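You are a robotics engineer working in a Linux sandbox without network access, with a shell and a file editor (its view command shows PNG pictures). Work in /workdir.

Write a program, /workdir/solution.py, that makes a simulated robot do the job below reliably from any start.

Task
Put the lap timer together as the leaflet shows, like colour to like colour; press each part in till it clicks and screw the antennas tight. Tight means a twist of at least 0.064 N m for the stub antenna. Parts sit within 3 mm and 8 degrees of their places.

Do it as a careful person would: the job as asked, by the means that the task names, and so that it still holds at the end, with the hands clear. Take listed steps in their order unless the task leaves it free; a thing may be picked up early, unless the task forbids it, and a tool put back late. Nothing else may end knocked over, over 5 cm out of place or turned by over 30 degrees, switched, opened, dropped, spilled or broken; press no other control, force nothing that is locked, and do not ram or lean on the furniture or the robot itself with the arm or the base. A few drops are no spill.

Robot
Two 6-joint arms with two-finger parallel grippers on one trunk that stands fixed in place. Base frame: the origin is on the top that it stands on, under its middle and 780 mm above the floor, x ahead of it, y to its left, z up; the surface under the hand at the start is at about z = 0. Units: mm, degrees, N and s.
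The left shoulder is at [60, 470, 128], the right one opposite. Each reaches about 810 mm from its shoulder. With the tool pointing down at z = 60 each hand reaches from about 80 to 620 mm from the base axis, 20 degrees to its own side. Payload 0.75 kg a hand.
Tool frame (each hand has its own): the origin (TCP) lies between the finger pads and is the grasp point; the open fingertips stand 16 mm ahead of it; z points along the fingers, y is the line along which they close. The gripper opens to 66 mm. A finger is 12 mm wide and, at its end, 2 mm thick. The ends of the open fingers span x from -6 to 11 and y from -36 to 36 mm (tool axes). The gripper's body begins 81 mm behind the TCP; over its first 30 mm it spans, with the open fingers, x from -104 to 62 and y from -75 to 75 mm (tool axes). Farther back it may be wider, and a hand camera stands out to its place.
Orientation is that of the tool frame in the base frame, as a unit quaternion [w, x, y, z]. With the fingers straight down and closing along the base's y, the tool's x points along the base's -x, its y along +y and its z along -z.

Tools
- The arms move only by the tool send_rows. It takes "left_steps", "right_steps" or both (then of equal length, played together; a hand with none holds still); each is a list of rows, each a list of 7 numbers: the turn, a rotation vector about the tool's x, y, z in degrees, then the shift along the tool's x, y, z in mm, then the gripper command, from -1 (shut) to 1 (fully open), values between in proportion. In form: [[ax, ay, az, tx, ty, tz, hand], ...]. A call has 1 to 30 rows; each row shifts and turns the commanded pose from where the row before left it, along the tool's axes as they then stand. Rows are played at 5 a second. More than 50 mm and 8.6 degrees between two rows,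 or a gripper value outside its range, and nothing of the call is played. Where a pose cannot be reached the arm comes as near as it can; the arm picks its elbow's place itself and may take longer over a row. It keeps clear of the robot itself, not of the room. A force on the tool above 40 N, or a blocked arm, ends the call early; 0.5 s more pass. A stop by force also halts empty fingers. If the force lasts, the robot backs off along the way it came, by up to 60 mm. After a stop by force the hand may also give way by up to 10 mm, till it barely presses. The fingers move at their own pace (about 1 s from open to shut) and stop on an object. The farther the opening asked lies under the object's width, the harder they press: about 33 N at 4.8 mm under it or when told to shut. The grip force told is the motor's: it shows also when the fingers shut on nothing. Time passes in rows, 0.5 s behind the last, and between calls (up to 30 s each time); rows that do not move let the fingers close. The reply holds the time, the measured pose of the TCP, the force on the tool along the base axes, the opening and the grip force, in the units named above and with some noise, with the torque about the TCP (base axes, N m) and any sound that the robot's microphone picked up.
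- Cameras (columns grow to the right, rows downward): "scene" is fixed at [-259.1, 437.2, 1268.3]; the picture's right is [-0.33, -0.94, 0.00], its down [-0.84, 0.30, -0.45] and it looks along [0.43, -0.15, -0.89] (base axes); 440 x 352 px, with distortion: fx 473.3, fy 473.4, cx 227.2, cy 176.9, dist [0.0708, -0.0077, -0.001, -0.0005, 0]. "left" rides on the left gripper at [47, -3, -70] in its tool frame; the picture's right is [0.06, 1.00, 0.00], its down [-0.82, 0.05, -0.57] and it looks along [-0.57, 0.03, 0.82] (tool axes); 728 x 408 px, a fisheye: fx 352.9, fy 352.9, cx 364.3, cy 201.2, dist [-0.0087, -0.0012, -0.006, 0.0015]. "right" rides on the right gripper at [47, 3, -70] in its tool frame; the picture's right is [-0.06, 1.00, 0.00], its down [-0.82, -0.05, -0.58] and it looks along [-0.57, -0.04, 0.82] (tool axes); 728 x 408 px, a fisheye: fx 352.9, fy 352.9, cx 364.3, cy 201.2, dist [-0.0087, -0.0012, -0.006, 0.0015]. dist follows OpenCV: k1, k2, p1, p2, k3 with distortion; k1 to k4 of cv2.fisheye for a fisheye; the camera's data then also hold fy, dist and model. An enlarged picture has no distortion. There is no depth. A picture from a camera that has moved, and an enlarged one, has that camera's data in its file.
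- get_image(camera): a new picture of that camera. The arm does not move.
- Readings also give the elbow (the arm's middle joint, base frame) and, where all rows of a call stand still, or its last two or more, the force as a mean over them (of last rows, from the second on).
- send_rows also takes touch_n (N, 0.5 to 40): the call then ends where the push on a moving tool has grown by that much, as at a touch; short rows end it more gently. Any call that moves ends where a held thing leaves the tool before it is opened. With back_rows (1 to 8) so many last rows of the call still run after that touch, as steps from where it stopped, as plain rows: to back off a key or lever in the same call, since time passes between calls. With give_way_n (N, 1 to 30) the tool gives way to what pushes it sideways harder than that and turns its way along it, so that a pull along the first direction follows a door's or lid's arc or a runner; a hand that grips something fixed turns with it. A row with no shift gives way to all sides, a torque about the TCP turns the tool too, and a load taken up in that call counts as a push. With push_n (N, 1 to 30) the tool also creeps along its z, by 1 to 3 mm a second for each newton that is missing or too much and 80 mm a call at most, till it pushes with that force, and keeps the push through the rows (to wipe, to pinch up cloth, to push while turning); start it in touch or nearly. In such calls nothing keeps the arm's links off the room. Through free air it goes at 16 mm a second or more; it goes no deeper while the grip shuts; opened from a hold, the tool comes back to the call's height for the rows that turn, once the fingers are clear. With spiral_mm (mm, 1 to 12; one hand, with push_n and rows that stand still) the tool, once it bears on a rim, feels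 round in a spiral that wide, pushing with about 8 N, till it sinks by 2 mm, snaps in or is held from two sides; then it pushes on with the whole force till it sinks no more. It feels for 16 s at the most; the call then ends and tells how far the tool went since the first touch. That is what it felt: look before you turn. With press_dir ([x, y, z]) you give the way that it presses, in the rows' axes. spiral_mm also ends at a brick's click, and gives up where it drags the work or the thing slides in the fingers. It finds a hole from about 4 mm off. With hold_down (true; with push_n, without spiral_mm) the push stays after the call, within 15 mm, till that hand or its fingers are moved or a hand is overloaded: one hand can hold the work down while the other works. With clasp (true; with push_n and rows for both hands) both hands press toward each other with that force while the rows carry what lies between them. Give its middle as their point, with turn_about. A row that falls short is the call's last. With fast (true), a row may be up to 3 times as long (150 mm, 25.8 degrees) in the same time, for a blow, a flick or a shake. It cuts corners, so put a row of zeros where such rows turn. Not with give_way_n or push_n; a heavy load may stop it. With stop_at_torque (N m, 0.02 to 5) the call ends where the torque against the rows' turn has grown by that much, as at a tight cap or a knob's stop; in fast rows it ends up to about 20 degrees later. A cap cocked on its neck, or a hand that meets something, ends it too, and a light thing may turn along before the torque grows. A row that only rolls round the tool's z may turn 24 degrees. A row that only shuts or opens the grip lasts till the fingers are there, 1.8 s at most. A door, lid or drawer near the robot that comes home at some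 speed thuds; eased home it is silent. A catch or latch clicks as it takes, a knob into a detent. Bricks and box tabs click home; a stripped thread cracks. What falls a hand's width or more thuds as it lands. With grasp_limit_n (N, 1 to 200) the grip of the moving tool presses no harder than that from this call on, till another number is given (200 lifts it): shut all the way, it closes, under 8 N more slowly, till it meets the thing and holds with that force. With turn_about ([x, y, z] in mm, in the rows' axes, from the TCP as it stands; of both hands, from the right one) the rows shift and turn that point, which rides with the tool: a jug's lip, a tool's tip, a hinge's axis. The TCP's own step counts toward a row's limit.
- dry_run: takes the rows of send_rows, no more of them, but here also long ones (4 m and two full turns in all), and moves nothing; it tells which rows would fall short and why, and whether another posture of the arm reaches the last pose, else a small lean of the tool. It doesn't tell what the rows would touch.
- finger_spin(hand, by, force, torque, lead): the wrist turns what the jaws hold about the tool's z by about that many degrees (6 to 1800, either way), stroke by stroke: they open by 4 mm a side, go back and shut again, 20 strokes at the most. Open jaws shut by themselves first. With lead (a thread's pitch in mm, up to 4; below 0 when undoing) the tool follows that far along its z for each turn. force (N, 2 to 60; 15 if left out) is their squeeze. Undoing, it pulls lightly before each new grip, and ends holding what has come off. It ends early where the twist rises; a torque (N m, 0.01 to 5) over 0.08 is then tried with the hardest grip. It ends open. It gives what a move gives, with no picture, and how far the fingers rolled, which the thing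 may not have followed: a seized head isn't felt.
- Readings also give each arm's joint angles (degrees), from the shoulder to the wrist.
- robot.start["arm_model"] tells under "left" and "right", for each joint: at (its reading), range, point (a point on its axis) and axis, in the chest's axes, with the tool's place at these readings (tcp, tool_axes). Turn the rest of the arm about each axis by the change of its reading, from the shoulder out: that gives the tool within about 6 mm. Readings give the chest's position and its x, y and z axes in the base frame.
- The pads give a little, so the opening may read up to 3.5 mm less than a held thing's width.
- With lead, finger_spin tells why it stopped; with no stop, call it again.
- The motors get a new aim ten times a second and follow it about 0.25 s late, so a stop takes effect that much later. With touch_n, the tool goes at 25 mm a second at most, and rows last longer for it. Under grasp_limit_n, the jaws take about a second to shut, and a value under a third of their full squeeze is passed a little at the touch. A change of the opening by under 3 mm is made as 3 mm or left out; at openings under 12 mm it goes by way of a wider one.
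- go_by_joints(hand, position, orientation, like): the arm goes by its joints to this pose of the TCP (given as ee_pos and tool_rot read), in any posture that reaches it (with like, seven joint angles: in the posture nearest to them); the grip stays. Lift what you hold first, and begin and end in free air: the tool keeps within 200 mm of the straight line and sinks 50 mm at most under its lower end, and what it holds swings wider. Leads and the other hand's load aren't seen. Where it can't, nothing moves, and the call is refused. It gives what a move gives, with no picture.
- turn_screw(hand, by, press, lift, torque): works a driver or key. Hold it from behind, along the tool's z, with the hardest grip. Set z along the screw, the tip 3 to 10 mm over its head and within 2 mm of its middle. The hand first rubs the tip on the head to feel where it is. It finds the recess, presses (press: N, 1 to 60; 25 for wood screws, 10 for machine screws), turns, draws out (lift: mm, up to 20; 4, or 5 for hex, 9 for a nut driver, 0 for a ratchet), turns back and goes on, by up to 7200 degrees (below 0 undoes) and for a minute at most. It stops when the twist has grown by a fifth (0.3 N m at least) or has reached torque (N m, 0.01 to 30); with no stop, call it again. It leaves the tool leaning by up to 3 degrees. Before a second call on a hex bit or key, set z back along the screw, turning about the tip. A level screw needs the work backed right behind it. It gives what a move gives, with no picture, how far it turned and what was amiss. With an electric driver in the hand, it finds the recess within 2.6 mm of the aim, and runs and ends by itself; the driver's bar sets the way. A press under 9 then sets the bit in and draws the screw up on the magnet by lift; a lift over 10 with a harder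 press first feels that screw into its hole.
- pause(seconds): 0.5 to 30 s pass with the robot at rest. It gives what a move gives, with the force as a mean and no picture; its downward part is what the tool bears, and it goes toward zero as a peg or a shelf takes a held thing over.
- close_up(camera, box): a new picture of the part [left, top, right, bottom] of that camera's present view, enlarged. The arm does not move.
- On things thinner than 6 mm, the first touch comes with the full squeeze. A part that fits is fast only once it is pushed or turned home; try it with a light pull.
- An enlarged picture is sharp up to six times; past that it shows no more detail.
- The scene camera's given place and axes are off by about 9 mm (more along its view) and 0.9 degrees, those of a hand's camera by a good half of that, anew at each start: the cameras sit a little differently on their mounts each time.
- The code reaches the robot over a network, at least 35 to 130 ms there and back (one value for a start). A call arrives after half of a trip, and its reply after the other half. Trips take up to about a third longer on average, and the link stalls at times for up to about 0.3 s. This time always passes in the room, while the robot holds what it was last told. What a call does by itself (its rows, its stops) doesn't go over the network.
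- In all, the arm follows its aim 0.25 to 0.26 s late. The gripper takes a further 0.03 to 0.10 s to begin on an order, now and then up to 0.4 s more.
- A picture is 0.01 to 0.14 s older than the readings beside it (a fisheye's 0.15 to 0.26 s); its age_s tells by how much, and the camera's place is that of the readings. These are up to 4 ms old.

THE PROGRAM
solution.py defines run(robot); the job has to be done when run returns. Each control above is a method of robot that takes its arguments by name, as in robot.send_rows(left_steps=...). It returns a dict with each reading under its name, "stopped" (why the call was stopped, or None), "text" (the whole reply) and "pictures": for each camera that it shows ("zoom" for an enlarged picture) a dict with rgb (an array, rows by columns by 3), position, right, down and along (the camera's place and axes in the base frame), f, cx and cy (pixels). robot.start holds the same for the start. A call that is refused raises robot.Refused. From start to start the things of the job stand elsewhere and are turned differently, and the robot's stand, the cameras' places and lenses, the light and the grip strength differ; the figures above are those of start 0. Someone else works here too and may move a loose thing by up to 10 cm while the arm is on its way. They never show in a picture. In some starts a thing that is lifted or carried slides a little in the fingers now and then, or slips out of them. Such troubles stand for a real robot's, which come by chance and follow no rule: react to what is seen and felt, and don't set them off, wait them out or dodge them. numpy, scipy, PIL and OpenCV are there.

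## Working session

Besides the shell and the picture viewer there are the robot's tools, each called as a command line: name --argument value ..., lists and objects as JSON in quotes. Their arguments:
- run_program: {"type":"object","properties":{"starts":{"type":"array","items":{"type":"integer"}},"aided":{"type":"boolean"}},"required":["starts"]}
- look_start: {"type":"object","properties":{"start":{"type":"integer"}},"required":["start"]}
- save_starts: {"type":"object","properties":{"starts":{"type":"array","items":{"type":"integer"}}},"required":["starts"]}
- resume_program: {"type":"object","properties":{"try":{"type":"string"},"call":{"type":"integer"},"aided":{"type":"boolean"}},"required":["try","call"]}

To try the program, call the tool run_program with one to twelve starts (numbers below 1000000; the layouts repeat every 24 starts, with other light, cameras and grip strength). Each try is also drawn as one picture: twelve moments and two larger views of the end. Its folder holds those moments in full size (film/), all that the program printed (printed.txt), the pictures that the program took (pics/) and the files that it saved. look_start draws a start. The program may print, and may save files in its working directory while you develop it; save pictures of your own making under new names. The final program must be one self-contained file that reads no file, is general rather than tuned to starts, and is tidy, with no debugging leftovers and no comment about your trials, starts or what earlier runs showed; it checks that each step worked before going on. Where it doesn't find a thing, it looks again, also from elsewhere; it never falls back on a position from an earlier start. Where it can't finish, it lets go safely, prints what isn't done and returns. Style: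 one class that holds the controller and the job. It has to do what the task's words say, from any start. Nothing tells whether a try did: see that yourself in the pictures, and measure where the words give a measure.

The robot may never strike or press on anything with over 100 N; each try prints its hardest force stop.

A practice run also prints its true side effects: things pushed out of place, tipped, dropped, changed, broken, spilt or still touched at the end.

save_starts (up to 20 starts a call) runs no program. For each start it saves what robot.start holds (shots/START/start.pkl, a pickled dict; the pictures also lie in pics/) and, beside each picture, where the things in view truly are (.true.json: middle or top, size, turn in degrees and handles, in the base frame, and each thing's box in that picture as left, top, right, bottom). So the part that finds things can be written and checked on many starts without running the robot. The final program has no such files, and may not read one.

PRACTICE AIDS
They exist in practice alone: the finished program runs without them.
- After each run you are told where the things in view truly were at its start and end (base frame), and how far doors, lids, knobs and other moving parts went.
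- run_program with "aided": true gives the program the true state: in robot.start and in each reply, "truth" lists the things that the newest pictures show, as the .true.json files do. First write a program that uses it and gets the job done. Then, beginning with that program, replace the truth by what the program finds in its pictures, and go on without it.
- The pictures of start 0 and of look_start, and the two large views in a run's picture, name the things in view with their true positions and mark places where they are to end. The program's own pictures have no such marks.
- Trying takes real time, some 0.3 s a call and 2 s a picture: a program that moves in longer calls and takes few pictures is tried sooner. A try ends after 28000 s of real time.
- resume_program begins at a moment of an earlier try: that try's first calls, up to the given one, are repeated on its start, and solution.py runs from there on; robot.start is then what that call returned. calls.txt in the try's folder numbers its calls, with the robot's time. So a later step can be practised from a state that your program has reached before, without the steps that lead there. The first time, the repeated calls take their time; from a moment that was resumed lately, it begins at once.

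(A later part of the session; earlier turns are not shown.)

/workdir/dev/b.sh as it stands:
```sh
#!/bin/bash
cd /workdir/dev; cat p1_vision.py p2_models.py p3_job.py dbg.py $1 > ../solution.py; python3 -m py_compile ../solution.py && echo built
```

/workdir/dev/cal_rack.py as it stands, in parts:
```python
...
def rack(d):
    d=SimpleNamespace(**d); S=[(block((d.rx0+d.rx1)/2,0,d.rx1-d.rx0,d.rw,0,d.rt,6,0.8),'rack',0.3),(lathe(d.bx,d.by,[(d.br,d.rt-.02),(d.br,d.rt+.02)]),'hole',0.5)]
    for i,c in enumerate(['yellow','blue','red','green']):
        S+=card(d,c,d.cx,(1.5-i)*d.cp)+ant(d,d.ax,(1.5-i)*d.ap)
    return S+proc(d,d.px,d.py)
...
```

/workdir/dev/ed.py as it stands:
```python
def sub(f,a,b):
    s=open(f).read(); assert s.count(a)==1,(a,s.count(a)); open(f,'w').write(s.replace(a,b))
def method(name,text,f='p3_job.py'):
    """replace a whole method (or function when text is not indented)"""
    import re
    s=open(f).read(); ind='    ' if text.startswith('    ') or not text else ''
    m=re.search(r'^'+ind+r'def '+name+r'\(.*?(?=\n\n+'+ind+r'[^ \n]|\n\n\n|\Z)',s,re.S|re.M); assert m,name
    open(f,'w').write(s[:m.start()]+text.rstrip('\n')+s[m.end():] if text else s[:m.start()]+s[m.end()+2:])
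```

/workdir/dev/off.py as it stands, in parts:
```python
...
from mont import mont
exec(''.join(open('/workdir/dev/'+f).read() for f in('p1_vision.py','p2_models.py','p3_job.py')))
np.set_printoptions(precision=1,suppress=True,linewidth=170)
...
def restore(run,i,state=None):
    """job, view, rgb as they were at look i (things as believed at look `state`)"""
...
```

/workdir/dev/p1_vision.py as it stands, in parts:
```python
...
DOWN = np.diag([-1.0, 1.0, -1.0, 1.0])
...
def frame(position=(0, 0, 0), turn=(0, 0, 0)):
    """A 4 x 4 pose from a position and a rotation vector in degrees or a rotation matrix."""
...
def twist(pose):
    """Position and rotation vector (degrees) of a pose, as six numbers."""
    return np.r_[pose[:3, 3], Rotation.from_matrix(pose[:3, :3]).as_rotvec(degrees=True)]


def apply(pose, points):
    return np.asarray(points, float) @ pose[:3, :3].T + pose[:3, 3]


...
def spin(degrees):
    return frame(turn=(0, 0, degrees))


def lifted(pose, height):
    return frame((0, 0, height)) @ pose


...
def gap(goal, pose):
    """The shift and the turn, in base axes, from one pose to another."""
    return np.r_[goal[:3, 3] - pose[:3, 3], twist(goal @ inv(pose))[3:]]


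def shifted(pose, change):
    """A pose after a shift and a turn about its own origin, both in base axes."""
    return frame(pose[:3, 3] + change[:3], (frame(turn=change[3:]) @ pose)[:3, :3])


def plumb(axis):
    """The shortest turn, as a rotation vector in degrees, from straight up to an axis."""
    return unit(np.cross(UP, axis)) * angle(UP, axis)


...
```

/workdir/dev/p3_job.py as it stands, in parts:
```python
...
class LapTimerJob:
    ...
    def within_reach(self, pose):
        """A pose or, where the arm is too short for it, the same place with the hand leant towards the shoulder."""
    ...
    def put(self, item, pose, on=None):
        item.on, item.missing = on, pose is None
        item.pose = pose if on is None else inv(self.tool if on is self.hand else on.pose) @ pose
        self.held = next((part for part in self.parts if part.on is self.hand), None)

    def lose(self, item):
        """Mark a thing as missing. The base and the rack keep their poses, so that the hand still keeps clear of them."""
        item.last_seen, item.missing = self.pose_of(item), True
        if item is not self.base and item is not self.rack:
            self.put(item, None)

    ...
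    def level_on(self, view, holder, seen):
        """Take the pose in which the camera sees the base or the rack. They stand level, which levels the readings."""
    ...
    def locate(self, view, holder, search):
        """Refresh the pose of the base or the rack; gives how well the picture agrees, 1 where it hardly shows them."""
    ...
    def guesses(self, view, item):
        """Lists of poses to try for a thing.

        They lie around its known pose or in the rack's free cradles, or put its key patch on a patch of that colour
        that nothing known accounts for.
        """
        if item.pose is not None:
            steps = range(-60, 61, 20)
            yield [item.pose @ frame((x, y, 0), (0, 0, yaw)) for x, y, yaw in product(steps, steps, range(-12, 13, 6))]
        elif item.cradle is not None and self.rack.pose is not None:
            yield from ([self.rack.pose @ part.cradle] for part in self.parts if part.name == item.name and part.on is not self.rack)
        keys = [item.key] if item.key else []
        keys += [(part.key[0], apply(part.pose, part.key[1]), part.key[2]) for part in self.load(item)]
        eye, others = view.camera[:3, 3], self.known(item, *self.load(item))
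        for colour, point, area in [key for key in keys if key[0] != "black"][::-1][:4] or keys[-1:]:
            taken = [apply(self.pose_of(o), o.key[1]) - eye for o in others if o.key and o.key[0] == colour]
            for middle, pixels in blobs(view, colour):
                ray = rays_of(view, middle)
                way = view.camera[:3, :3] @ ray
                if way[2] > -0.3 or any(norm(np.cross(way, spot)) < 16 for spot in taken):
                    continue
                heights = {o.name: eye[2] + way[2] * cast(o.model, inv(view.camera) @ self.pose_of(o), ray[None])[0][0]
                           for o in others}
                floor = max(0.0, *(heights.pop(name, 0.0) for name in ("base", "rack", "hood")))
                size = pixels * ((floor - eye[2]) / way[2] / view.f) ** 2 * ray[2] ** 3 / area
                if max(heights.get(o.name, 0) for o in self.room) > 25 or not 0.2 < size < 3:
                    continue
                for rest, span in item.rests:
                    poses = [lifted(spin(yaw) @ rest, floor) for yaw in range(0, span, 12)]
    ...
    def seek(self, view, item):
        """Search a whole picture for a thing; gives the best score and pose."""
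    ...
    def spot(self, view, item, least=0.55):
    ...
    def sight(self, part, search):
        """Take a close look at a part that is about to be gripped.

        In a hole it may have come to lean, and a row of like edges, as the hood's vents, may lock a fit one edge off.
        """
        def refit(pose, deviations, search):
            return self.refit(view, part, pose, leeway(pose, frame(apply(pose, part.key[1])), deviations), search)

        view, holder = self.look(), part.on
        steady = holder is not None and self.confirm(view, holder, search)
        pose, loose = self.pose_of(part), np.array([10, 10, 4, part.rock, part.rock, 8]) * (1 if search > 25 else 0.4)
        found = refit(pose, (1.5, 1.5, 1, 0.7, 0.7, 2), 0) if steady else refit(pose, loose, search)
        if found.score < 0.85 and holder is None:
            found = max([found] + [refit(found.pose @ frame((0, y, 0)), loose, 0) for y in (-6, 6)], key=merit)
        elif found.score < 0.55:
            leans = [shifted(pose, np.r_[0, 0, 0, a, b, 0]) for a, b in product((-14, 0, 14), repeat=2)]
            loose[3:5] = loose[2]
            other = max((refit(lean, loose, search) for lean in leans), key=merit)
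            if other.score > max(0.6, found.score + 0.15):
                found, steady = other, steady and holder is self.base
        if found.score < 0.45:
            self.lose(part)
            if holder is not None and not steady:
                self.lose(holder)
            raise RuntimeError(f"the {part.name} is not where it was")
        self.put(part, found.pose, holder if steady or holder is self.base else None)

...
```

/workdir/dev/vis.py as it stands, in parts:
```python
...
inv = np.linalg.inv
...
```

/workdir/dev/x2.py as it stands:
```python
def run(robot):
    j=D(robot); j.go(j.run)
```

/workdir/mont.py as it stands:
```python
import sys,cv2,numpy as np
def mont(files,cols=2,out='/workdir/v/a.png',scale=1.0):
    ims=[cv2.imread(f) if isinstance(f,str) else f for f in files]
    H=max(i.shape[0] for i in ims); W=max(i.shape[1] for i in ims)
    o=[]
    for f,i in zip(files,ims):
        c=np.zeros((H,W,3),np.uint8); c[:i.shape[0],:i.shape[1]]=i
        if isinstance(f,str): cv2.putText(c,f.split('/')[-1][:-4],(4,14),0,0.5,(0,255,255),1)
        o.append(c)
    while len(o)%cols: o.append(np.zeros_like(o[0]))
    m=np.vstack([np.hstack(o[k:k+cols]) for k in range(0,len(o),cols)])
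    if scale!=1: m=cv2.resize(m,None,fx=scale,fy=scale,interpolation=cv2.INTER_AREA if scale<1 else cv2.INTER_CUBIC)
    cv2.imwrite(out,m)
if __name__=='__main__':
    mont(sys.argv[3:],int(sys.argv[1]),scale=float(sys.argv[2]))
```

View /workdir/v/a.png

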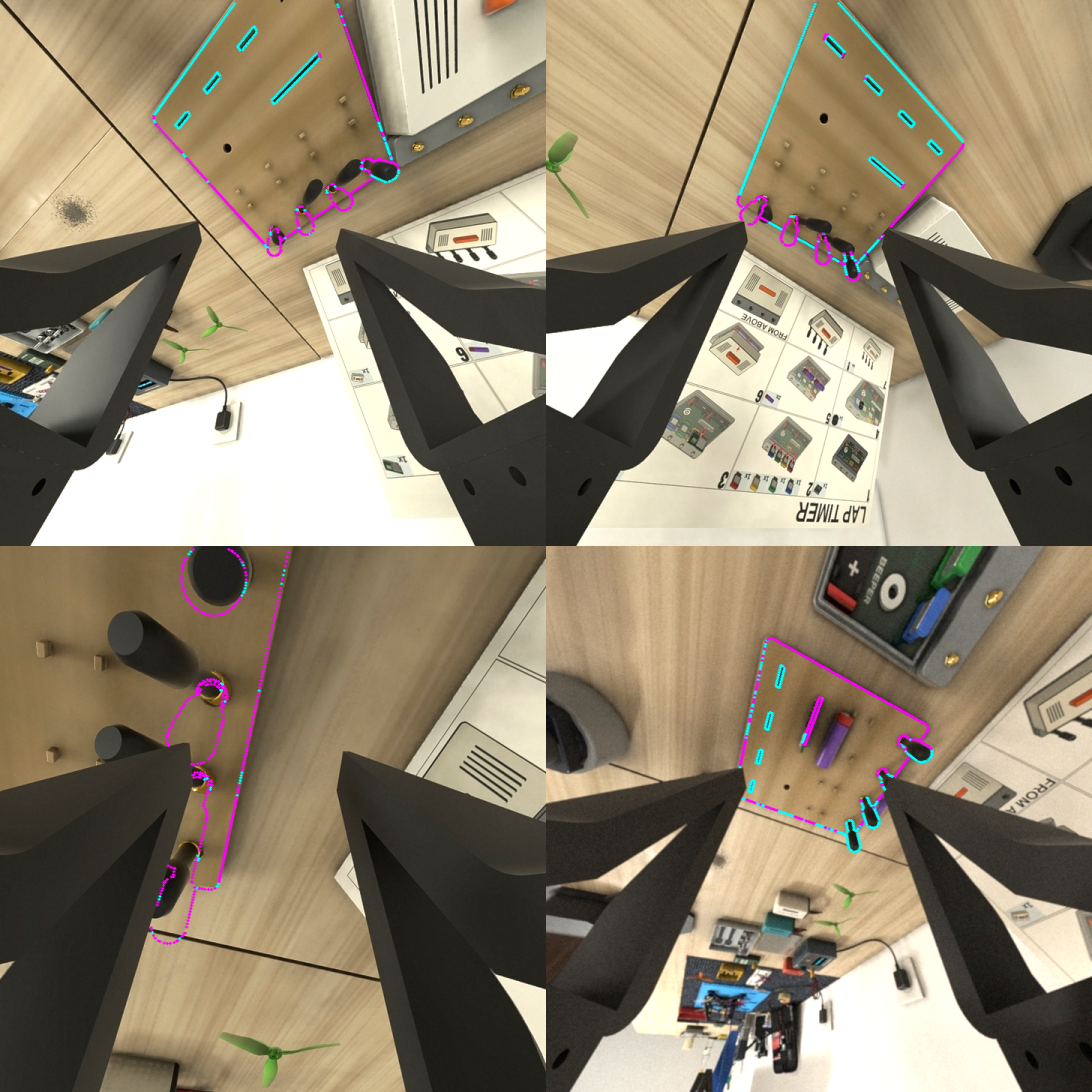

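```bash
cd /workdir/dev; cat > t.py <<'E'
from ed import *
f='p3_job.py'
sub(f,'''        They lie around its known pose or in the rack's free cradles, or put its key patch on a patch of that colour
        that nothing known accounts for.
''','''        They lie around its known pose, stand in the rack's free cradles or in its seat, or put its key patch on a
        patch of that colour that nothing known accounts for.
''')
sub(f,'''        elif item.cradle is not None and self.rack.pose is not None:
            yield from ([self.rack.pose @ part.cradle] for part in self.parts if part.name == item.name and part.on is not self.rack)
''','''        elif item.cradle is not None and item.last_seen is not None:
            free = [part.cradle for part in self.parts if part.name == item.name and part.on is not self.rack]
            yield from (leaning(self.rack.pose @ cradle) for cradle in free)
            yield leaning(self.base.pose @ lifted(item.seat, 4))
''')
sub(f,'''            leans = [shifted(pose, np.r_[0, 0, 0, a, b, 0]) for a, b in product((-14, 0, 14), repeat=2)]
''','')
sub(f,'for lean in leans)','for lean in leaning(pose))')
method('spot','''    def spot(self, view, item):
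        score, pose = self.seek(view, item)
        if score < (0.55 if item.pose is None else 0.47):
            return False
        if item is self.base or item is self.rack:
            self.level_on(view, item, inv(view.camera) @ pose)
            self.locate(view, item, 0)
        else:
            seated = norm(gap(pose, self.base.pose @ item.seat)[:3]) < 10
            self.put(item, pose, self.base if seated else None)
        return True
''')
sub('p1_vision.py','''def plumb(axis):''','''def leaning(pose):
    """A pose, and the same leant to each side, as a part leans in a loose hole."""
    sides = [apply(spin(yaw), (1, 0, 0)) for yaw in range(0, 360, 30)]
    return [pose] + [shifted(pose, np.r_[0, 0, 0, lean * side]) for lean, pitch in ((11, 2), (22, 1)) for side in sides[::pitch]]


def plumb(axis):''')
E
python3 t.py; cat > t.py <<'E'
from off import *
ims=[]
for i in (121,122,123,124,125):
    j,v,rgb=restore('037_start37',i)
    j.rack.pose=frame((268.5,102.5,0),(0,0,5.3))
    for a in j.antennas: a.on,a.pose=j.rack,a.cradle
    j.locate(v,j.rack,25); out=[]
    for a in j.antennas:
        j.lose(a); t=time.time(); s,p=j.seek(v,a); out.append('%.2f %s'%(s,None if p is None else twist(inv(j.rack.pose)@p)[:5])); a.on,a.pose=j.rack,a.cradle
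    print(i,*out,'%.1f'%(time.time()-t))
E
python3 t.py
```

```text
121 1.00 [78.6 67.9  4.5 -3.4  2. ] 0.49 [ 75.9  22.3  -3.5 -21.1 -13.1] 0.31 [ 79.2 -23.2   4.4 -20.7 -11.6] 0.39 [ 80.3 -69.    2.2  -9.9  -7.4] 1.3
122 0.67 [86.1 72.5 -3.2  1.4 -2.4] 0.38 [ 86.  -40.6  22.3 -87.8  55. ] 0.38 [ 249.4 -558.7    5.7  126.4    5.3] 0.86 [ 72.9 -70.4   3.3 -12.1  -0.3] 0.9
123 0.74 [82.7 74.2 -1.9  1.2 -0.1] 0.80 [ 81.3  30.3   4.6 -14.5 -21. ] 0.50 [ 76.5   4.3  20.9 -71.7  69.4] 0.66 [ 73.4 -69.9   2.9 -13.2  -0.6] 0.6
124 0.66 [ -60.9 -603.7    5.7   75.2   66.7] 0.73 [ 80.8  30.1   3.6 -14.  -20.1] 0.66 [ -60.9 -603.7    5.7   75.2   66.7] 0.70 [ 82.6 -68.4   3.8  -9.9  -8.7] 1.3
125 0.90 [80.4 67.1  2.9 -0.8 -0.2] 0.20 [ 98.8 207.5  32.5 -13.4 -17.9] 0.17 [ 93.1 149.   32.4 -10.3 -19.2] 0.20 [ 87.6 113.4  31.6  -0.6 -20.3] 0.1
```

```bash
cd /workdir/dev; cat > t.py <<'E'
from ed import *
f='p3_job.py'
sub(f,'''                if way[2] > -0.3 or any(norm(np.cross(way, spot)) < 16 for spot in taken):
''','''                far = way[2] > -0.3 or norm((eye - way * eye[2] / way[2] - self.shoulder)[:2]) > 700
                if far or any(norm(np.cross(way, spot)) < 16 for spot in taken):
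''')
E
python3 t.py; cat > t.py <<'E'
from off import *
j,v,rgb=restore('037_start37',91)
p=frame((402,5,90),(-5,3,180))@DOWN; q=j.within_reach(p); print(twist(q@inv(p))[3:], norm(q[:3,3]-j.links[2]*q[:3,2]-j.shoulder))
E
python3 t.py; ./b.sh x2.py
```

```text
[ 0. -0. -0.] 587.8884586025738
built
```

run_program --starts '[29,37,40,53,56,61,33,35,39,41,44,45]'

```text
start 29: the program ran to its end; ended at 1755 s after 1169 calls; force stops 0; side effects: none; picture: runs/042_start29/film.png
truly, at the start (base frame, mm): red receiver card middle [243.0, 60.0, 24.0], turned -94.0 degrees; yellow receiver card middle [250.0, 152.0, 24.0], turned -94.0 degrees; green receiver card middle [240.0, 15.0, 24.0], turned -94.0 degrees; blue receiver card middle [247.0, 106.0, 24.0], turned -94.0 degrees; processor card middle [293.0, 122.0, 24.0], turned -94.0 degrees; round beeper middle [222.0, 279.0, 11.0], turned 138.0 degrees; purple cell middle [438.0, 0.0, 9.0], turned 72.0 degrees; purple cell middle [199.0, 160.0, 9.0], turned 62.0 degrees; timer hood middle [285.0, 488.0, 32.0], turned 145.0 degrees; stub antenna middle [409.0, 141.0, 39.0], turned -94.0 degrees; stub antenna middle [406.0, 95.0, 39.0], turned -94.0 degrees; stub antenna middle [403.0, 49.0, 39.0], turned -94.0 degrees; stub antenna middle [400.0, 3.0, 39.0], turned -94.0 degrees; timer parts rack middle [323.0, 78.0, 10.0], turned -94.0 degrees; timer base middle [347.0, 290.0, 18.0], turned -90.0 degrees; timer leaflet middle [590.0, 302.0, 133.0], turned -87.0 degrees
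truly, at the end (base frame, mm): red receiver card middle [361.0, 351.0, 32.0], turned -90.0 degrees; yellow receiver card middle [361.0, 313.0, 32.0], turned -89.0 degrees; green receiver card middle [361.0, 275.0, 32.0], turned -91.0 degrees; blue receiver card middle [361.0, 237.0, 32.0], turned -89.0 degrees; processor card middle [326.0, 321.0, 31.0], turned -90.0 degrees; round beeper middle [329.0, 243.0, 23.0], turned 170.0 degrees; purple cell middle [291.0, 333.0, 23.0], turned -90.0 degrees; purple cell middle [291.0, 255.0, 23.0], turned -90.0 degrees; timer hood middle [326.0, 294.0, 43.0], turned 90.0 degrees; stub antenna middle [404.0, 360.0, 63.0], turned -70.0 degrees; stub antenna middle [404.0, 316.0, 63.0], turned -105.0 degrees; stub antenna middle [405.0, 272.0, 63.0], turned -106.0 degrees; stub antenna middle [483.0, 247.0, 8.0], turned 14.0 degrees; spare motor middle [361.0, -453.0, 20.0], turned -35.0 degrees; spare motor middle [355.0, -497.0, 20.0], turned -110.0 degrees; timer base middle [343.0, 294.0, 18.0], turned -90.0 degrees
Trouble: the beeper is not where it was.
Trouble: the beeper did not go into its place.
Trouble: the beeper did not go into its place.
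Trouble: the beeper did not go into its place.
Trouble: the hand did not get to the cell.
Trouble: the hand did not get to the cell.
Trouble: the antenna is not where it was.
Trouble: the antenna was not found.
Trouble: the antenna was not found.
Trouble: the antenna was not found.
Trouble: the antenna was not found.
Trouble: the antenna was not found.
Trouble: the antenna was not found.
Trouble: the antenna was not found.
Not fitted: antenna.

start 37: the program ran to its end; ended at 871 s after 691 calls; force stops 0; side effects: none; picture: runs/042_start37/film.png
truly, at the start (base frame, mm): red receiver card middle [211.0, 52.0, 24.0], turned -89.0 degrees; yellow receiver card middle [210.0, 144.0, 24.0], turned -89.0 degrees; green receiver card middle [212.0, 6.0, 24.0], turned -89.0 degrees; blue receiver card middle [210.0, 98.0, 24.0], turned -89.0 degrees; processor card middle [255.0, 118.0, 24.0], turned -89.0 degrees; round beeper middle [150.0, -13.0, 11.0], turned 143.0 degrees; purple cell middle [401.0, 63.0, 9.0], turned -88.0 degrees; purple cell middle [288.0, 111.0, 22.0], turned 90.0 degrees; timer hood middle [320.0, 479.0, 32.0], turned 160.0 degrees; stub antenna middle [370.0, 147.0, 39.0], turned -89.0 degrees; stub antenna middle [370.0, 101.0, 39.0], turned -89.0 degrees; stub antenna middle [371.0, 55.0, 39.0], turned -89.0 degrees; stub antenna middle [372.0, 9.0, 39.0], turned -89.0 degrees; timer parts rack middle [289.0, 76.0, 10.0], turned -89.0 degrees; timer leaflet middle [556.0, 249.0, 133.0], turned -93.0 degrees; timer base middle [297.0, 290.0, 18.0], turned -90.0 degrees
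truly, at the end (base frame, mm): red receiver card middle [310.0, 350.0, 31.0], turned -88.0 degrees; yellow receiver card middle [311.0, 312.0, 32.0], turned -89.0 degrees; green receiver card middle [312.0, 274.0, 31.0], turned -89.0 degrees; blue receiver card middle [312.0, 236.0, 31.0], turned -89.0 degrees; processor card middle [276.0, 319.0, 31.0], turned -89.0 degrees; round beeper middle [158.0, 203.0, 11.0], turned 105.0 degrees; purple cell middle [401.0, 63.0, 9.0], turned -88.0 degrees; purple cell middle [288.0, 113.0, 22.0], turned 90.0 degrees; timer hood middle [320.0, 479.0, 32.0], turned 160.0 degrees; stub antenna middle [370.0, 147.0, 39.0], turned -90.0 degrees; stub antenna middle [370.0, 101.0, 39.0], turned -90.0 degrees; stub antenna middle [370.0, 55.0, 39.0], turned -90.0 degrees; stub antenna middle [371.0, 9.0, 39.0], turned -90.0 degrees; spare motor middle [311.0, -453.0, 20.0], turned -35.0 degrees; spare motor middle [305.0, -497.0, 20.0], turned -110.0 degrees; flight battery middle [367.0, -350.0, 19.0], turned -90.0 degrees
Trouble: the beeper is not where it was.
Trouble: the beeper did not go into its place.
Trouble: the beeper did not go into its place.
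Trouble: the beeper did not go into its place.
Trouble: the beeper sticks in the mouth of its seat.
Trouble: the beeper sticks in the mouth of its seat.
Trouble: the beeper did not go into its place.
Trouble: the beeper did not go into its place.
Not fitted: beeper, cell, cell, hood, antenna, antenna, antenna, antenna.

start 40: the program ran to its end; ended at 1198 s after 838 calls; force stops 0; side effects: none; picture: runs/042_start40/film.png
truly, at the start (base frame, mm): red receiver card middle [182.0, 57.0, 24.0], turned -89.0 degrees; yellow receiver card middle [180.0, 149.0, 24.0], turned -89.0 degrees; green receiver card middle [183.0, 11.0, 24.0], turned -89.0 degrees; blue receiver card middle [181.0, 103.0, 24.0], turned -89.0 degrees; processor card middle [226.0, 123.0, 24.0], turned -89.0 degrees; round beeper middle [501.0, 73.0, 11.0], turned 114.0 degrees; purple cell middle [400.0, 153.0, 9.0], turned -100.0 degrees; purple cell middle [168.0, 212.0, 9.0], turned -166.0 degrees; timer hood middle [295.0, 548.0, 32.0], turned 81.0 degrees; stub antenna middle [340.0, 152.0, 39.0], turned -89.0 degrees; stub antenna middle [341.0, 106.0, 39.0], turned -89.0 degrees; stub antenna middle [342.0, 60.0, 39.0], turned -89.0 degrees; stub antenna middle [343.0, 14.0, 39.0], turned -89.0 degrees; charger start key middle [501.0, -473.0, 42.0], slid to -0.0 (shut 0.0, open 2.0); charger mode dial middle [509.0, -534.0, 49.0], turned to 0.0 degrees (shut 0.0, open 270.0); charging tile middle [409.0, -498.0, 3.0], turned -90.0 degrees
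truly, at the end (base frame, mm): red receiver card middle [307.0, 352.0, 32.0], turned -90.0 degrees; yellow receiver card middle [308.0, 314.0, 32.0], turned -89.0 degrees; green receiver card middle [308.0, 276.0, 32.0], turned -89.0 degrees; blue receiver card middle [309.0, 238.0, 32.0], turned -89.0 degrees; processor card middle [274.0, 322.0, 32.0], turned -89.0 degrees; purple cell middle [238.0, 333.0, 23.0], turned -89.0 degrees; purple cell middle [239.0, 255.0, 23.0], turned -89.0 degrees; timer hood middle [273.0, 295.0, 43.0], turned 91.0 degrees; stub antenna middle [351.0, 362.0, 63.0], turned -67.0 degrees; stub antenna middle [352.0, 318.0, 63.0], turned -81.0 degrees; stub antenna middle [352.0, 274.0, 63.0], turned 9.0 degrees; stub antenna middle [353.0, 230.0, 63.0], turned -95.0 degrees; spare motor middle [312.0, -453.0, 20.0], turned -35.0 degrees; flight battery middle [367.0, -350.0, 19.0], turned -90.0 degrees; spare motor middle [305.0, -497.0, 20.0], turned -110.0 degrees; timer leaflet middle [561.0, 336.0, 133.0], turned -82.0 degrees
truly, parts that move: charger start key slides from 0 (shut) to 2 (open) mm: -0 at the start, -0 to -0 on the way, -0 at the end; charger mode dial turns from 0 (shut) to 270 (open) degrees: 0 at the start, 0 to 0 on the way, 0 at the end
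Trouble: the hand did not get to the beeper.
Trouble: the cell slipped out of the fingers.
The lap timer is put together.

start 53: the program ran to its end; ended at 1254 s after 819 calls; force stops 1, the hardest at 60 N; side effects: none; picture: runs/042_start53/film.png
truly, at the start (base frame, mm): red receiver card middle [243.0, 60.0, 24.0], turned -94.0 degrees; yellow receiver card middle [250.0, 152.0, 24.0], turned -94.0 degrees; green receiver card middle [240.0, 15.0, 24.0], turned -94.0 degrees; blue receiver card middle [247.0, 106.0, 24.0], turned -94.0 degrees; processor card middle [293.0, 122.0, 24.0], turned -94.0 degrees; round beeper middle [222.0, 279.0, 11.0], turned 138.0 degrees; purple cell middle [438.0, 0.0, 9.0], turned 72.0 degrees; purple cell middle [199.0, 160.0, 9.0], turned 62.0 degrees; timer hood middle [285.0, 488.0, 32.0], turned 145.0 degrees; stub antenna middle [409.0, 141.0, 39.0], turned -94.0 degrees; stub antenna middle [406.0, 95.0, 39.0], turned -94.0 degrees; stub antenna middle [403.0, 49.0, 39.0], turned -94.0 degrees; stub antenna middle [400.0, 3.0, 39.0], turned -94.0 degrees; timer parts rack middle [323.0, 78.0, 10.0], turned -94.0 degrees; timer leaflet middle [590.0, 302.0, 133.0], turned -87.0 degrees; timer base middle [347.0, 290.0, 18.0], turned -90.0 degrees
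truly, at the end (base frame, mm): red receiver card middle [353.0, 353.0, 32.0], turned -90.0 degrees; yellow receiver card middle [353.0, 314.0, 32.0], turned -90.0 degrees; green receiver card middle [354.0, 277.0, 31.0], turned -90.0 degrees; blue receiver card middle [354.0, 239.0, 32.0], turned -89.0 degrees; processor card middle [318.0, 322.0, 31.0], turned -90.0 degrees; round beeper middle [322.0, 244.0, 23.0], turned 156.0 degrees; purple cell middle [283.0, 334.0, 23.0], turned -90.0 degrees; purple cell middle [284.0, 256.0, 23.0], turned -90.0 degrees; timer hood middle [318.0, 295.0, 43.0], turned 91.0 degrees; stub antenna middle [396.0, 362.0, 63.0], turned -70.0 degrees; stub antenna middle [397.0, 318.0, 63.0], turned -103.0 degrees; stub antenna middle [397.0, 274.0, 63.0], turned -95.0 degrees; stub antenna middle [398.0, 230.0, 63.0], turned -89.0 degrees; spare motor middle [361.0, -453.0, 20.0], turned -35.0 degrees; spare motor middle [355.0, -497.0, 20.0], turned -110.0 degrees; timer base middle [335.0, 295.0, 18.0], turned -89.0 degrees
Trouble: the arm met something on its way.
Trouble: the cell cannot be fitted as it is held.
The lap timer is put together.

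start 56: the program ran to its end; ended at 1251 s after 882 calls; force stops 0; side effects: none; picture: runs/042_start56/film.png
truly, at the start (base frame, mm): red receiver card middle [193.0, 42.0, 24.0], turned -90.0 degrees; yellow receiver card middle [193.0, 134.0, 24.0], turned -90.0 degrees; green receiver card middle [193.0, -4.0, 24.0], turned -90.0 degrees; blue receiver card middle [193.0, 88.0, 24.0], turned -90.0 degrees; processor card middle [238.0, 107.0, 24.0], turned -90.0 degrees; round beeper middle [240.0, 15.0, 16.0], turned -90.0 degrees; purple cell middle [186.0, 178.0, 9.0], turned -175.0 degrees; purple cell middle [152.0, 8.0, 9.0], turned 78.0 degrees; timer hood middle [332.0, 549.0, 32.0], turned 82.0 degrees; stub antenna middle [353.0, 134.0, 39.0], turned -90.0 degrees; stub antenna middle [353.0, 88.0, 39.0], turned -90.0 degrees; stub antenna middle [353.0, 42.0, 39.0], turned -90.0 degrees; stub antenna middle [353.0, -4.0, 39.0], turned -90.0 degrees; charger start key middle [501.0, -473.0, 42.0], slid to -0.0 (shut 0.0, open 2.0); charger mode dial middle [509.0, -534.0, 49.0], turned to 0.0 degrees (shut 0.0, open 270.0); charging tile middle [409.0, -498.0, 3.0], turned -90.0 degrees
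truly, at the end (base frame, mm): red receiver card middle [309.0, 356.0, 32.0], turned -89.0 degrees; yellow receiver card middle [310.0, 318.0, 31.0], turned -89.0 degrees; green receiver card middle [311.0, 280.0, 31.0], turned -89.0 degrees; blue receiver card middle [312.0, 241.0, 32.0], turned -88.0 degrees; processor card middle [275.0, 325.0, 31.0], turned -89.0 degrees; round beeper middle [280.0, 247.0, 23.0], turned -47.0 degrees; purple cell middle [239.0, 336.0, 23.0], turned -89.0 degrees; purple cell middle [241.0, 258.0, 23.0], turned -88.0 degrees; timer hood middle [275.0, 298.0, 43.0], turned 91.0 degrees; stub antenna middle [353.0, 366.0, 63.0], turned -73.0 degrees; stub antenna middle [354.0, 322.0, 63.0], turned -103.0 degrees; stub antenna middle [355.0, 278.0, 63.0], turned -92.0 degrees; stub antenna middle [356.0, 234.0, 63.0], turned -105.0 degrees; spare motor middle [312.0, -453.0, 20.0], turned -35.0 degrees; spare motor middle [305.0, -497.0, 20.0], turned -110.0 degrees; flight battery middle [367.0, -350.0, 19.0], turned -90.0 degrees
truly, parts that move: charger start key slides from 0 (shut) to 2 (open) mm: -0 at the start, -0 to -0 on the way, -0 at the end; charger mode dial turns from 0 (shut) to 270 (open) degrees: 0 at the start, 0 to 0 on the way, 0 at the end
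Trouble: the hand did not get to the cell.
Trouble: the hand did not get to the cell.
Trouble: the hand did not get to the cell.
The lap timer is put together.

start 61: the program ran to its end; ended at 1379 s after 929 calls; force stops 0; side effects: none; picture: runs/042_start61/film.png
truly, at the start (base frame, mm): red receiver card middle [211.0, 52.0, 24.0], turned -89.0 degrees; yellow receiver card middle [210.0, 144.0, 24.0], turned -89.0 degrees; green receiver card middle [212.0, 6.0, 24.0], turned -89.0 degrees; blue receiver card middle [210.0, 98.0, 24.0], turned -89.0 degrees; processor card middle [255.0, 118.0, 24.0], turned -89.0 degrees; round beeper middle [150.0, -13.0, 11.0], turned 143.0 degrees; purple cell middle [401.0, 63.0, 9.0], turned -88.0 degrees; purple cell middle [288.0, 111.0, 22.0], turned 90.0 degrees; timer hood middle [320.0, 479.0, 32.0], turned 160.0 degrees; stub antenna middle [370.0, 147.0, 39.0], turned -89.0 degrees; stub antenna middle [370.0, 101.0, 39.0], turned -89.0 degrees; stub antenna middle [371.0, 55.0, 39.0], turned -89.0 degrees; stub antenna middle [372.0, 9.0, 39.0], turned -89.0 degrees; timer parts rack middle [289.0, 76.0, 10.0], turned -89.0 degrees; timer base middle [297.0, 290.0, 18.0], turned -90.0 degrees; timer leaflet middle [556.0, 249.0, 133.0], turned -93.0 degrees
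truly, at the end (base frame, mm): red receiver card middle [309.0, 356.0, 31.0], turned -89.0 degrees; yellow receiver card middle [310.0, 318.0, 31.0], turned -89.0 degrees; green receiver card middle [310.0, 280.0, 31.0], turned -89.0 degrees; blue receiver card middle [310.0, 242.0, 31.0], turned -90.0 degrees; processor card middle [275.0, 326.0, 31.0], turned -89.0 degrees; purple cell middle [240.0, 259.0, 23.0], turned -89.0 degrees; purple cell middle [239.0, 337.0, 23.0], turned -89.0 degrees; timer hood middle [275.0, 299.0, 43.0], turned 91.0 degrees; stub antenna middle [353.0, 366.0, 63.0], turned -85.0 degrees; stub antenna middle [353.0, 322.0, 63.0], turned -105.0 degrees; stub antenna middle [354.0, 278.0, 63.0], turned -102.0 degrees; stub antenna middle [354.0, 234.0, 63.0], turned -82.0 degrees; spare motor middle [311.0, -453.0, 20.0], turned -35.0 degrees; spare motor middle [305.0, -497.0, 20.0], turned -110.0 degrees; flight battery middle [367.0, -350.0, 19.0], turned -90.0 degrees; teal battery's plug middle [367.0, -392.0, 5.0], turned -90.0 degrees
Trouble: the beeper is not where it was.
Trouble: the hand did not get to the antenna.
The lap timer is put together.

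start 33: the program ran to its end; ended at 1131 s after 727 calls; force stops 0; side effects: none; picture: runs/042_start33/film.png
truly, at the start (base frame, mm): red receiver card middle [206.0, 44.0, 24.0], turned -88.0 degrees; yellow receiver card middle [202.0, 136.0, 24.0], turned -88.0 degrees; green receiver card middle [208.0, -2.0, 24.0], turned -88.0 degrees; blue receiver card middle [204.0, 90.0, 24.0], turned -88.0 degrees; processor card middle [249.0, 111.0, 24.0], turned -88.0 degrees; round beeper middle [165.0, 247.0, 11.0], turned 121.0 degrees; purple cell middle [446.0, 8.0, 9.0], turned -175.0 degrees; purple cell middle [355.0, -36.0, 9.0], turned 1.0 degrees; timer hood middle [307.0, 544.0, 32.0], turned -105.0 degrees; stub antenna middle [362.0, 143.0, 39.0], turned -88.0 degrees; stub antenna middle [364.0, 97.0, 39.0], turned -88.0 degrees; stub antenna middle [366.0, 51.0, 39.0], turned -88.0 degrees; stub antenna middle [368.0, 5.0, 39.0], turned -88.0 degrees; timer leaflet middle [526.0, 406.0, 133.0], turned -95.0 degrees; timer parts rack middle [284.0, 71.0, 10.0], turned -88.0 degrees; timer base middle [297.0, 290.0, 18.0], turned -90.0 degrees
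truly, at the end (base frame, mm): processor card middle [270.0, 330.0, 31.0], turned -89.0 degrees; purple cell middle [235.0, 264.0, 23.0], turned -89.0 degrees; purple cell middle [233.0, 341.0, 23.0], turned -88.0 degrees; timer hood middle [269.0, 303.0, 43.0], turned -89.0 degrees; stub antenna middle [347.0, 371.0, 63.0], turned -72.0 degrees; stub antenna middle [348.0, 327.0, 63.0], turned -95.0 degrees; stub antenna middle [349.0, 283.0, 63.0], turned -104.0 degrees; stub antenna middle [350.0, 239.0, 63.0], turned -103.0 degrees; timer leaflet middle [526.0, 406.0, 133.0], turned -95.0 degrees; spare motor middle [311.0, -453.0, 20.0], turned -35.0 degrees; spare motor middle [305.0, -497.0, 20.0], turned -110.0 degrees; flight battery middle [367.0, -350.0, 19.0], turned -90.0 degrees; teal battery's plug middle [367.0, -392.0, 5.0], turned -90.0 degrees; spare parts tray middle [277.0, -505.0, 9.0], turned -90.0 degrees; spare arm middle [267.0, -505.0, 5.0], turned -90.0 degrees; spare motor middle [307.0, -540.0, 20.0], turned -90.0 degrees
The lap timer is put together.

start 35: the program ran to its end; ended at 1427 s after 982 calls; force stops 0; side effects: none; picture: runs/042_start35/film.png
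truly, at the start (base frame, mm): red receiver card middle [222.0, 67.0, 24.0], turned -92.0 degrees; yellow receiver card middle [226.0, 159.0, 24.0], turned -92.0 degrees; green receiver card middle [220.0, 21.0, 24.0], turned -92.0 degrees; blue receiver card middle [224.0, 113.0, 24.0], turned -92.0 degrees; processor card middle [270.0, 130.0, 24.0], turned -92.0 degrees; round beeper middle [170.0, 61.0, 11.0], turned -95.0 degrees; purple cell middle [451.0, 11.0, 9.0], turned -57.0 degrees; purple cell middle [156.0, 208.0, 9.0], turned -58.0 degrees; timer hood middle [313.0, 517.0, 32.0], turned -116.0 degrees; stub antenna middle [386.0, 153.0, 39.0], turned -92.0 degrees; stub antenna middle [384.0, 107.0, 39.0], turned -92.0 degrees; stub antenna middle [382.0, 61.0, 39.0], turned -92.0 degrees; stub antenna middle [380.0, 15.0, 39.0], turned -92.0 degrees; timer parts rack middle [301.0, 87.0, 10.0], turned -92.0 degrees; timer base middle [297.0, 290.0, 18.0], turned -90.0 degrees; flight battery middle [367.0, -250.0, 19.0], turned -90.0 degrees
truly, at the end (base frame, mm): red receiver card middle [302.0, 357.0, 32.0], turned -86.0 degrees; yellow receiver card middle [304.0, 319.0, 32.0], turned -87.0 degrees; green receiver card middle [306.0, 282.0, 32.0], turned -85.0 degrees; blue receiver card middle [308.0, 244.0, 31.0], turned -87.0 degrees; processor card middle [268.0, 325.0, 31.0], turned -87.0 degrees; round beeper middle [275.0, 248.0, 23.0], turned 120.0 degrees; purple cell middle [232.0, 336.0, 23.0], turned -87.0 degrees; purple cell middle [237.0, 258.0, 23.0], turned -87.0 degrees; timer hood middle [269.0, 299.0, 43.0], turned -87.0 degrees; stub antenna middle [345.0, 369.0, 63.0], turned -70.0 degrees; stub antenna middle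 [347.0, 325.0, 63.0], turned -97.0 degrees; stub antenna middle [350.0, 281.0, 63.0], turned -111.0 degrees; stub antenna middle [352.0, 237.0, 63.0], turned -109.0 degrees; spare motor middle [311.0, -453.0, 20.0], turned -35.0 degrees; spare motor middle [305.0, -497.0, 20.0], turned -110.0 degrees; flight battery middle [367.0, -350.0, 19.0], turned -90.0 degrees
Trouble: the beeper did not go into its place.
Trouble: the beeper did not go into its place.
The lap timer is put together.

start 39: the program ran to its end; ended at 1075 s after 728 calls; force stops 0; side effects: none; picture: runs/042_start39/film.png
truly, at the start (base frame, mm): red receiver card middle [193.0, 42.0, 24.0], turned -90.0 degrees; yellow receiver card middle [193.0, 134.0, 24.0], turned -90.0 degrees; green receiver card middle [193.0, -4.0, 24.0], turned -90.0 degrees; blue receiver card middle [193.0, 88.0, 24.0], turned -90.0 degrees; processor card middle [239.0, 107.0, 24.0], turned -90.0 degrees; round beeper middle [412.0, 256.0, 11.0], turned 37.0 degrees; purple cell middle [146.0, -28.0, 9.0], turned -62.0 degrees; purple cell middle [414.0, 26.0, 9.0], turned 83.0 degrees; timer hood middle [311.0, 534.0, 32.0], turned -15.0 degrees; stub antenna middle [353.0, 134.0, 39.0], turned -90.0 degrees; stub antenna middle [353.0, 88.0, 39.0], turned -90.0 degrees; stub antenna middle [353.0, 42.0, 39.0], turned -90.0 degrees; stub antenna middle [353.0, -4.0, 39.0], turned -90.0 degrees; timer parts rack middle [272.0, 65.0, 10.0], turned -90.0 degrees; timer leaflet middle [579.0, 355.0, 133.0], turned -79.0 degrees; timer base middle [297.0, 290.0, 18.0], turned -90.0 degrees
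truly, at the end (base frame, mm): red receiver card middle [303.0, 356.0, 32.0], turned -89.0 degrees; yellow receiver card middle [304.0, 318.0, 32.0], turned -89.0 degrees; blue receiver card middle [307.0, 243.0, 32.0], turned -88.0 degrees; processor card middle [269.0, 325.0, 31.0], turned -88.0 degrees; round beeper middle [275.0, 247.0, 23.0], turned 86.0 degrees; purple cell middle [233.0, 336.0, 23.0], turned -88.0 degrees; timer hood middle [270.0, 298.0, 43.0], turned -88.0 degrees; stub antenna middle [346.0, 367.0, 63.0], turned -70.0 degrees; stub antenna middle [348.0, 323.0, 63.0], turned -127.0 degrees; stub antenna middle [349.0, 279.0, 63.0], turned -98.0 degrees; stub antenna middle [351.0, 235.0, 63.0], turned -121.0 degrees; spare motor middle [311.0, -453.0, 20.0], turned -35.0 degrees; spare motor middle [305.0, -497.0, 20.0], turned -110.0 degrees; flight battery middle [367.0, -350.0, 19.0], turned -90.0 degrees; teal battery's plug middle [367.0, -392.0, 5.0], turned -90.0 degrees; spare parts tray middle [277.0, -505.0, 9.0], turned -90.0 degrees
Trouble: the hand did not get to the cell.
The lap timer is put together.

start 41: the program ran to its end; ended at 1003 s after 684 calls; force stops 0; side effects: none; picture: runs/042_start41/film.png
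truly, at the start (base frame, mm): red receiver card middle [193.0, 42.0, 24.0], turned -90.0 degrees; yellow receiver card middle [193.0, 134.0, 24.0], turned -90.0 degrees; green receiver card middle [193.0, -4.0, 24.0], turned -90.0 degrees; blue receiver card middle [193.0, 88.0, 24.0], turned -90.0 degrees; processor card middle [238.0, 107.0, 24.0], turned -90.0 degrees; round beeper middle [240.0, 15.0, 16.0], turned -90.0 degrees; purple cell middle [270.0, 138.0, 22.0], turned -87.0 degrees; purple cell middle [410.0, 0.0, 9.0], turned -157.0 degrees; timer hood middle [273.0, 477.0, 32.0], turned 7.0 degrees; stub antenna middle [353.0, 134.0, 39.0], turned -90.0 degrees; stub antenna middle [353.0, 88.0, 39.0], turned -90.0 degrees; stub antenna middle [353.0, 42.0, 39.0], turned -90.0 degrees; stub antenna middle [353.0, -4.0, 39.0], turned -90.0 degrees; charger start key middle [501.0, -473.0, 42.0], slid to -0.0 (shut 0.0, open 2.0); charger mode dial middle [509.0, -534.0, 49.0], turned to 0.0 degrees (shut 0.0, open 270.0); charging tile middle [409.0, -498.0, 3.0], turned -90.0 degrees
truly, at the end (base frame, mm): red receiver card middle [305.0, 356.0, 31.0], turned -91.0 degrees; yellow receiver card middle [305.0, 318.0, 32.0], turned -91.0 degrees; green receiver card middle [304.0, 280.0, 32.0], turned -90.0 degrees; blue receiver card middle [303.0, 242.0, 31.0], turned -91.0 degrees; processor card middle [270.0, 326.0, 31.0], turned -91.0 degrees; round beeper middle [271.0, 248.0, 23.0], turned -78.0 degrees; purple cell middle [234.0, 339.0, 23.0], turned -91.0 degrees; purple cell middle [233.0, 261.0, 23.0], turned -91.0 degrees; timer hood middle [269.0, 299.0, 43.0], turned -91.0 degrees; stub antenna middle [349.0, 364.0, 63.0],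 turned -99.0 degrees; stub antenna middle [348.0, 320.0, 63.0], turned -82.0 degrees; stub antenna middle [348.0, 276.0, 63.0], turned -139.0 degrees; stub antenna middle [347.0, 232.0, 63.0], turned -106.0 degrees; spare motor middle [312.0, -453.0, 20.0], turned -35.0 degrees; spare motor middle [305.0, -497.0, 20.0], turned -110.0 degrees; flight battery middle [367.0, -350.0, 19.0], turned -90.0 degrees
truly, parts that move: charger start key slides from 0 (shut) to 2 (open) mm: -0 at the start, -0 to -0 on the way, -0 at the end; charger mode dial turns from 0 (shut) to 270 (open) degrees: 0 at the start, 0 to 0 on the way, 0 at the end
Trouble: the cell is not where it was.
Trouble: the hand did not get to the cell.
The lap timer is put together.

start 44: the program ran to its end; ended at 1149 s after 799 calls; force stops 0; side effects: none; picture: runs/042_start44/film.png
truly, at the start (base frame, mm): red receiver card middle [154.0, 67.0, 24.0], turned -89.0 degrees; yellow receiver card middle [153.0, 159.0, 24.0], turned -89.0 degrees; green receiver card middle [155.0, 21.0, 24.0], turned -89.0 degrees; blue receiver card middle [154.0, 113.0, 24.0], turned -89.0 degrees; processor card middle [199.0, 132.0, 24.0], turned -89.0 degrees; round beeper middle [526.0, 30.0, 11.0], turned 121.0 degrees; purple cell middle [253.0, 139.0, 22.0], turned -89.0 degrees; purple cell middle [255.0, 43.0, 22.0], turned -89.0 degrees; timer hood middle [317.0, 504.0, 32.0], turned -148.0 degrees; stub antenna middle [313.0, 161.0, 39.0], turned -89.0 degrees; stub antenna middle [314.0, 115.0, 39.0], turned -89.0 degrees; stub antenna middle [314.0, 69.0, 39.0], turned -89.0 degrees; stub antenna middle [315.0, 23.0, 39.0], turned -89.0 degrees; charger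 start key middle [501.0, -473.0, 42.0], slid to -0.0 (shut 0.0, open 2.0); charger mode dial middle [509.0, -534.0, 49.0], turned to 0.0 degrees (shut 0.0, open 270.0); charging tile middle [409.0, -498.0, 3.0], turned -90.0 degrees
truly, at the end (base frame, mm): red receiver card middle [306.0, 355.0, 32.0], turned -89.0 degrees; yellow receiver card middle [307.0, 317.0, 31.0], turned -89.0 degrees; green receiver card middle [307.0, 279.0, 32.0], turned -89.0 degrees; blue receiver card middle [309.0, 241.0, 32.0], turned -88.0 degrees; processor card middle [273.0, 324.0, 31.0], turned -89.0 degrees; round beeper middle [276.0, 246.0, 23.0], turned 111.0 degrees; purple cell middle [238.0, 257.0, 23.0], turned -88.0 degrees; purple cell middle [236.0, 335.0, 23.0], turned -89.0 degrees; timer hood middle [272.0, 297.0, 43.0], turned 91.0 degrees; stub antenna middle [350.0, 365.0, 63.0], turned -71.0 degrees; stub antenna middle [351.0, 321.0, 63.0], turned -104.0 degrees; stub antenna middle [352.0, 277.0, 63.0], turned -135.0 degrees; stub antenna middle [353.0, 233.0, 63.0], turned -135.0 degrees; spare motor middle [312.0, -453.0, 20.0], turned -35.0 degrees; flight battery middle [367.0, -350.0, 19.0], turned -90.0 degrees; spare motor middle [305.0, -497.0, 20.0], turned -110.0 degrees
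truly, parts that move: charger start key slides from 0 (shut) to 2 (open) mm: -0 at the start, -0 to -0 on the way, -0 at the end; charger mode dial turns from 0 (shut) to 270 (open) degrees: 0 at the start, 0 to 0 on the way, 0 at the end
Trouble: the beeper did not go into its place.
The lap timer is put together.

start 45: the program ran to its end; ended at 1023 s after 676 calls; force stops 0; side effects: none; picture: runs/042_start45/film.png
truly, at the start (base frame, mm): red receiver card middle [208.0, 49.0, 24.0], turned -87.0 degrees; yellow receiver card middle [203.0, 141.0, 24.0], turned -87.0 degrees; green receiver card middle [211.0, 3.0, 24.0], turned -87.0 degrees; blue receiver card middle [206.0, 95.0, 24.0], turned -87.0 degrees; processor card middle [250.0, 116.0, 24.0], turned -87.0 degrees; round beeper middle [154.0, 234.0, 11.0], turned 70.0 degrees; purple cell middle [442.0, 24.0, 9.0], turned -99.0 degrees; purple cell middle [156.0, 94.0, 9.0], turned -91.0 degrees; timer hood middle [298.0, 543.0, 32.0], turned -76.0 degrees; stub antenna middle [363.0, 149.0, 39.0], turned -87.0 degrees; stub antenna middle [365.0, 103.0, 39.0], turned -87.0 degrees; stub antenna middle [368.0, 58.0, 39.0], turned -87.0 degrees; stub antenna middle [370.0, 12.0, 39.0], turned -87.0 degrees; timer parts rack middle [285.0, 76.0, 10.0], turned -87.0 degrees; timer leaflet middle [575.0, 314.0, 133.0], turned -74.0 degrees; timer base middle [297.0, 290.0, 18.0], turned -90.0 degrees
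truly, at the end (base frame, mm): red receiver card middle [309.0, 353.0, 31.0], turned -89.0 degrees; yellow receiver card middle [309.0, 315.0, 31.0], turned -89.0 degrees; green receiver card middle [309.0, 277.0, 32.0], turned -92.0 degrees; blue receiver card middle [310.0, 239.0, 31.0], turned -89.0 degrees; processor card middle [275.0, 322.0, 31.0], turned -89.0 degrees; round beeper middle [278.0, 245.0, 23.0], turned 97.0 degrees; purple cell middle [239.0, 334.0, 23.0], turned -89.0 degrees; purple cell middle [239.0, 256.0, 23.0], turned -90.0 degrees; timer hood middle [274.0, 296.0, 43.0], turned -89.0 degrees; stub antenna middle [352.0, 362.0, 63.0], turned -66.0 degrees; stub antenna middle [353.0, 319.0, 63.0], turned -96.0 degrees; stub antenna middle [353.0, 275.0, 63.0], turned -104.0 degrees; stub antenna middle [354.0, 231.0, 63.0], turned -135.0 degrees; spare motor middle [311.0, -453.0, 20.0], turned -35.0 degrees; spare motor middle [305.0, -497.0, 20.0], turned -110.0 degrees; flight battery middle [367.0, -350.0, 19.0], turned -90.0 degrees
The lap timer is put together.
```

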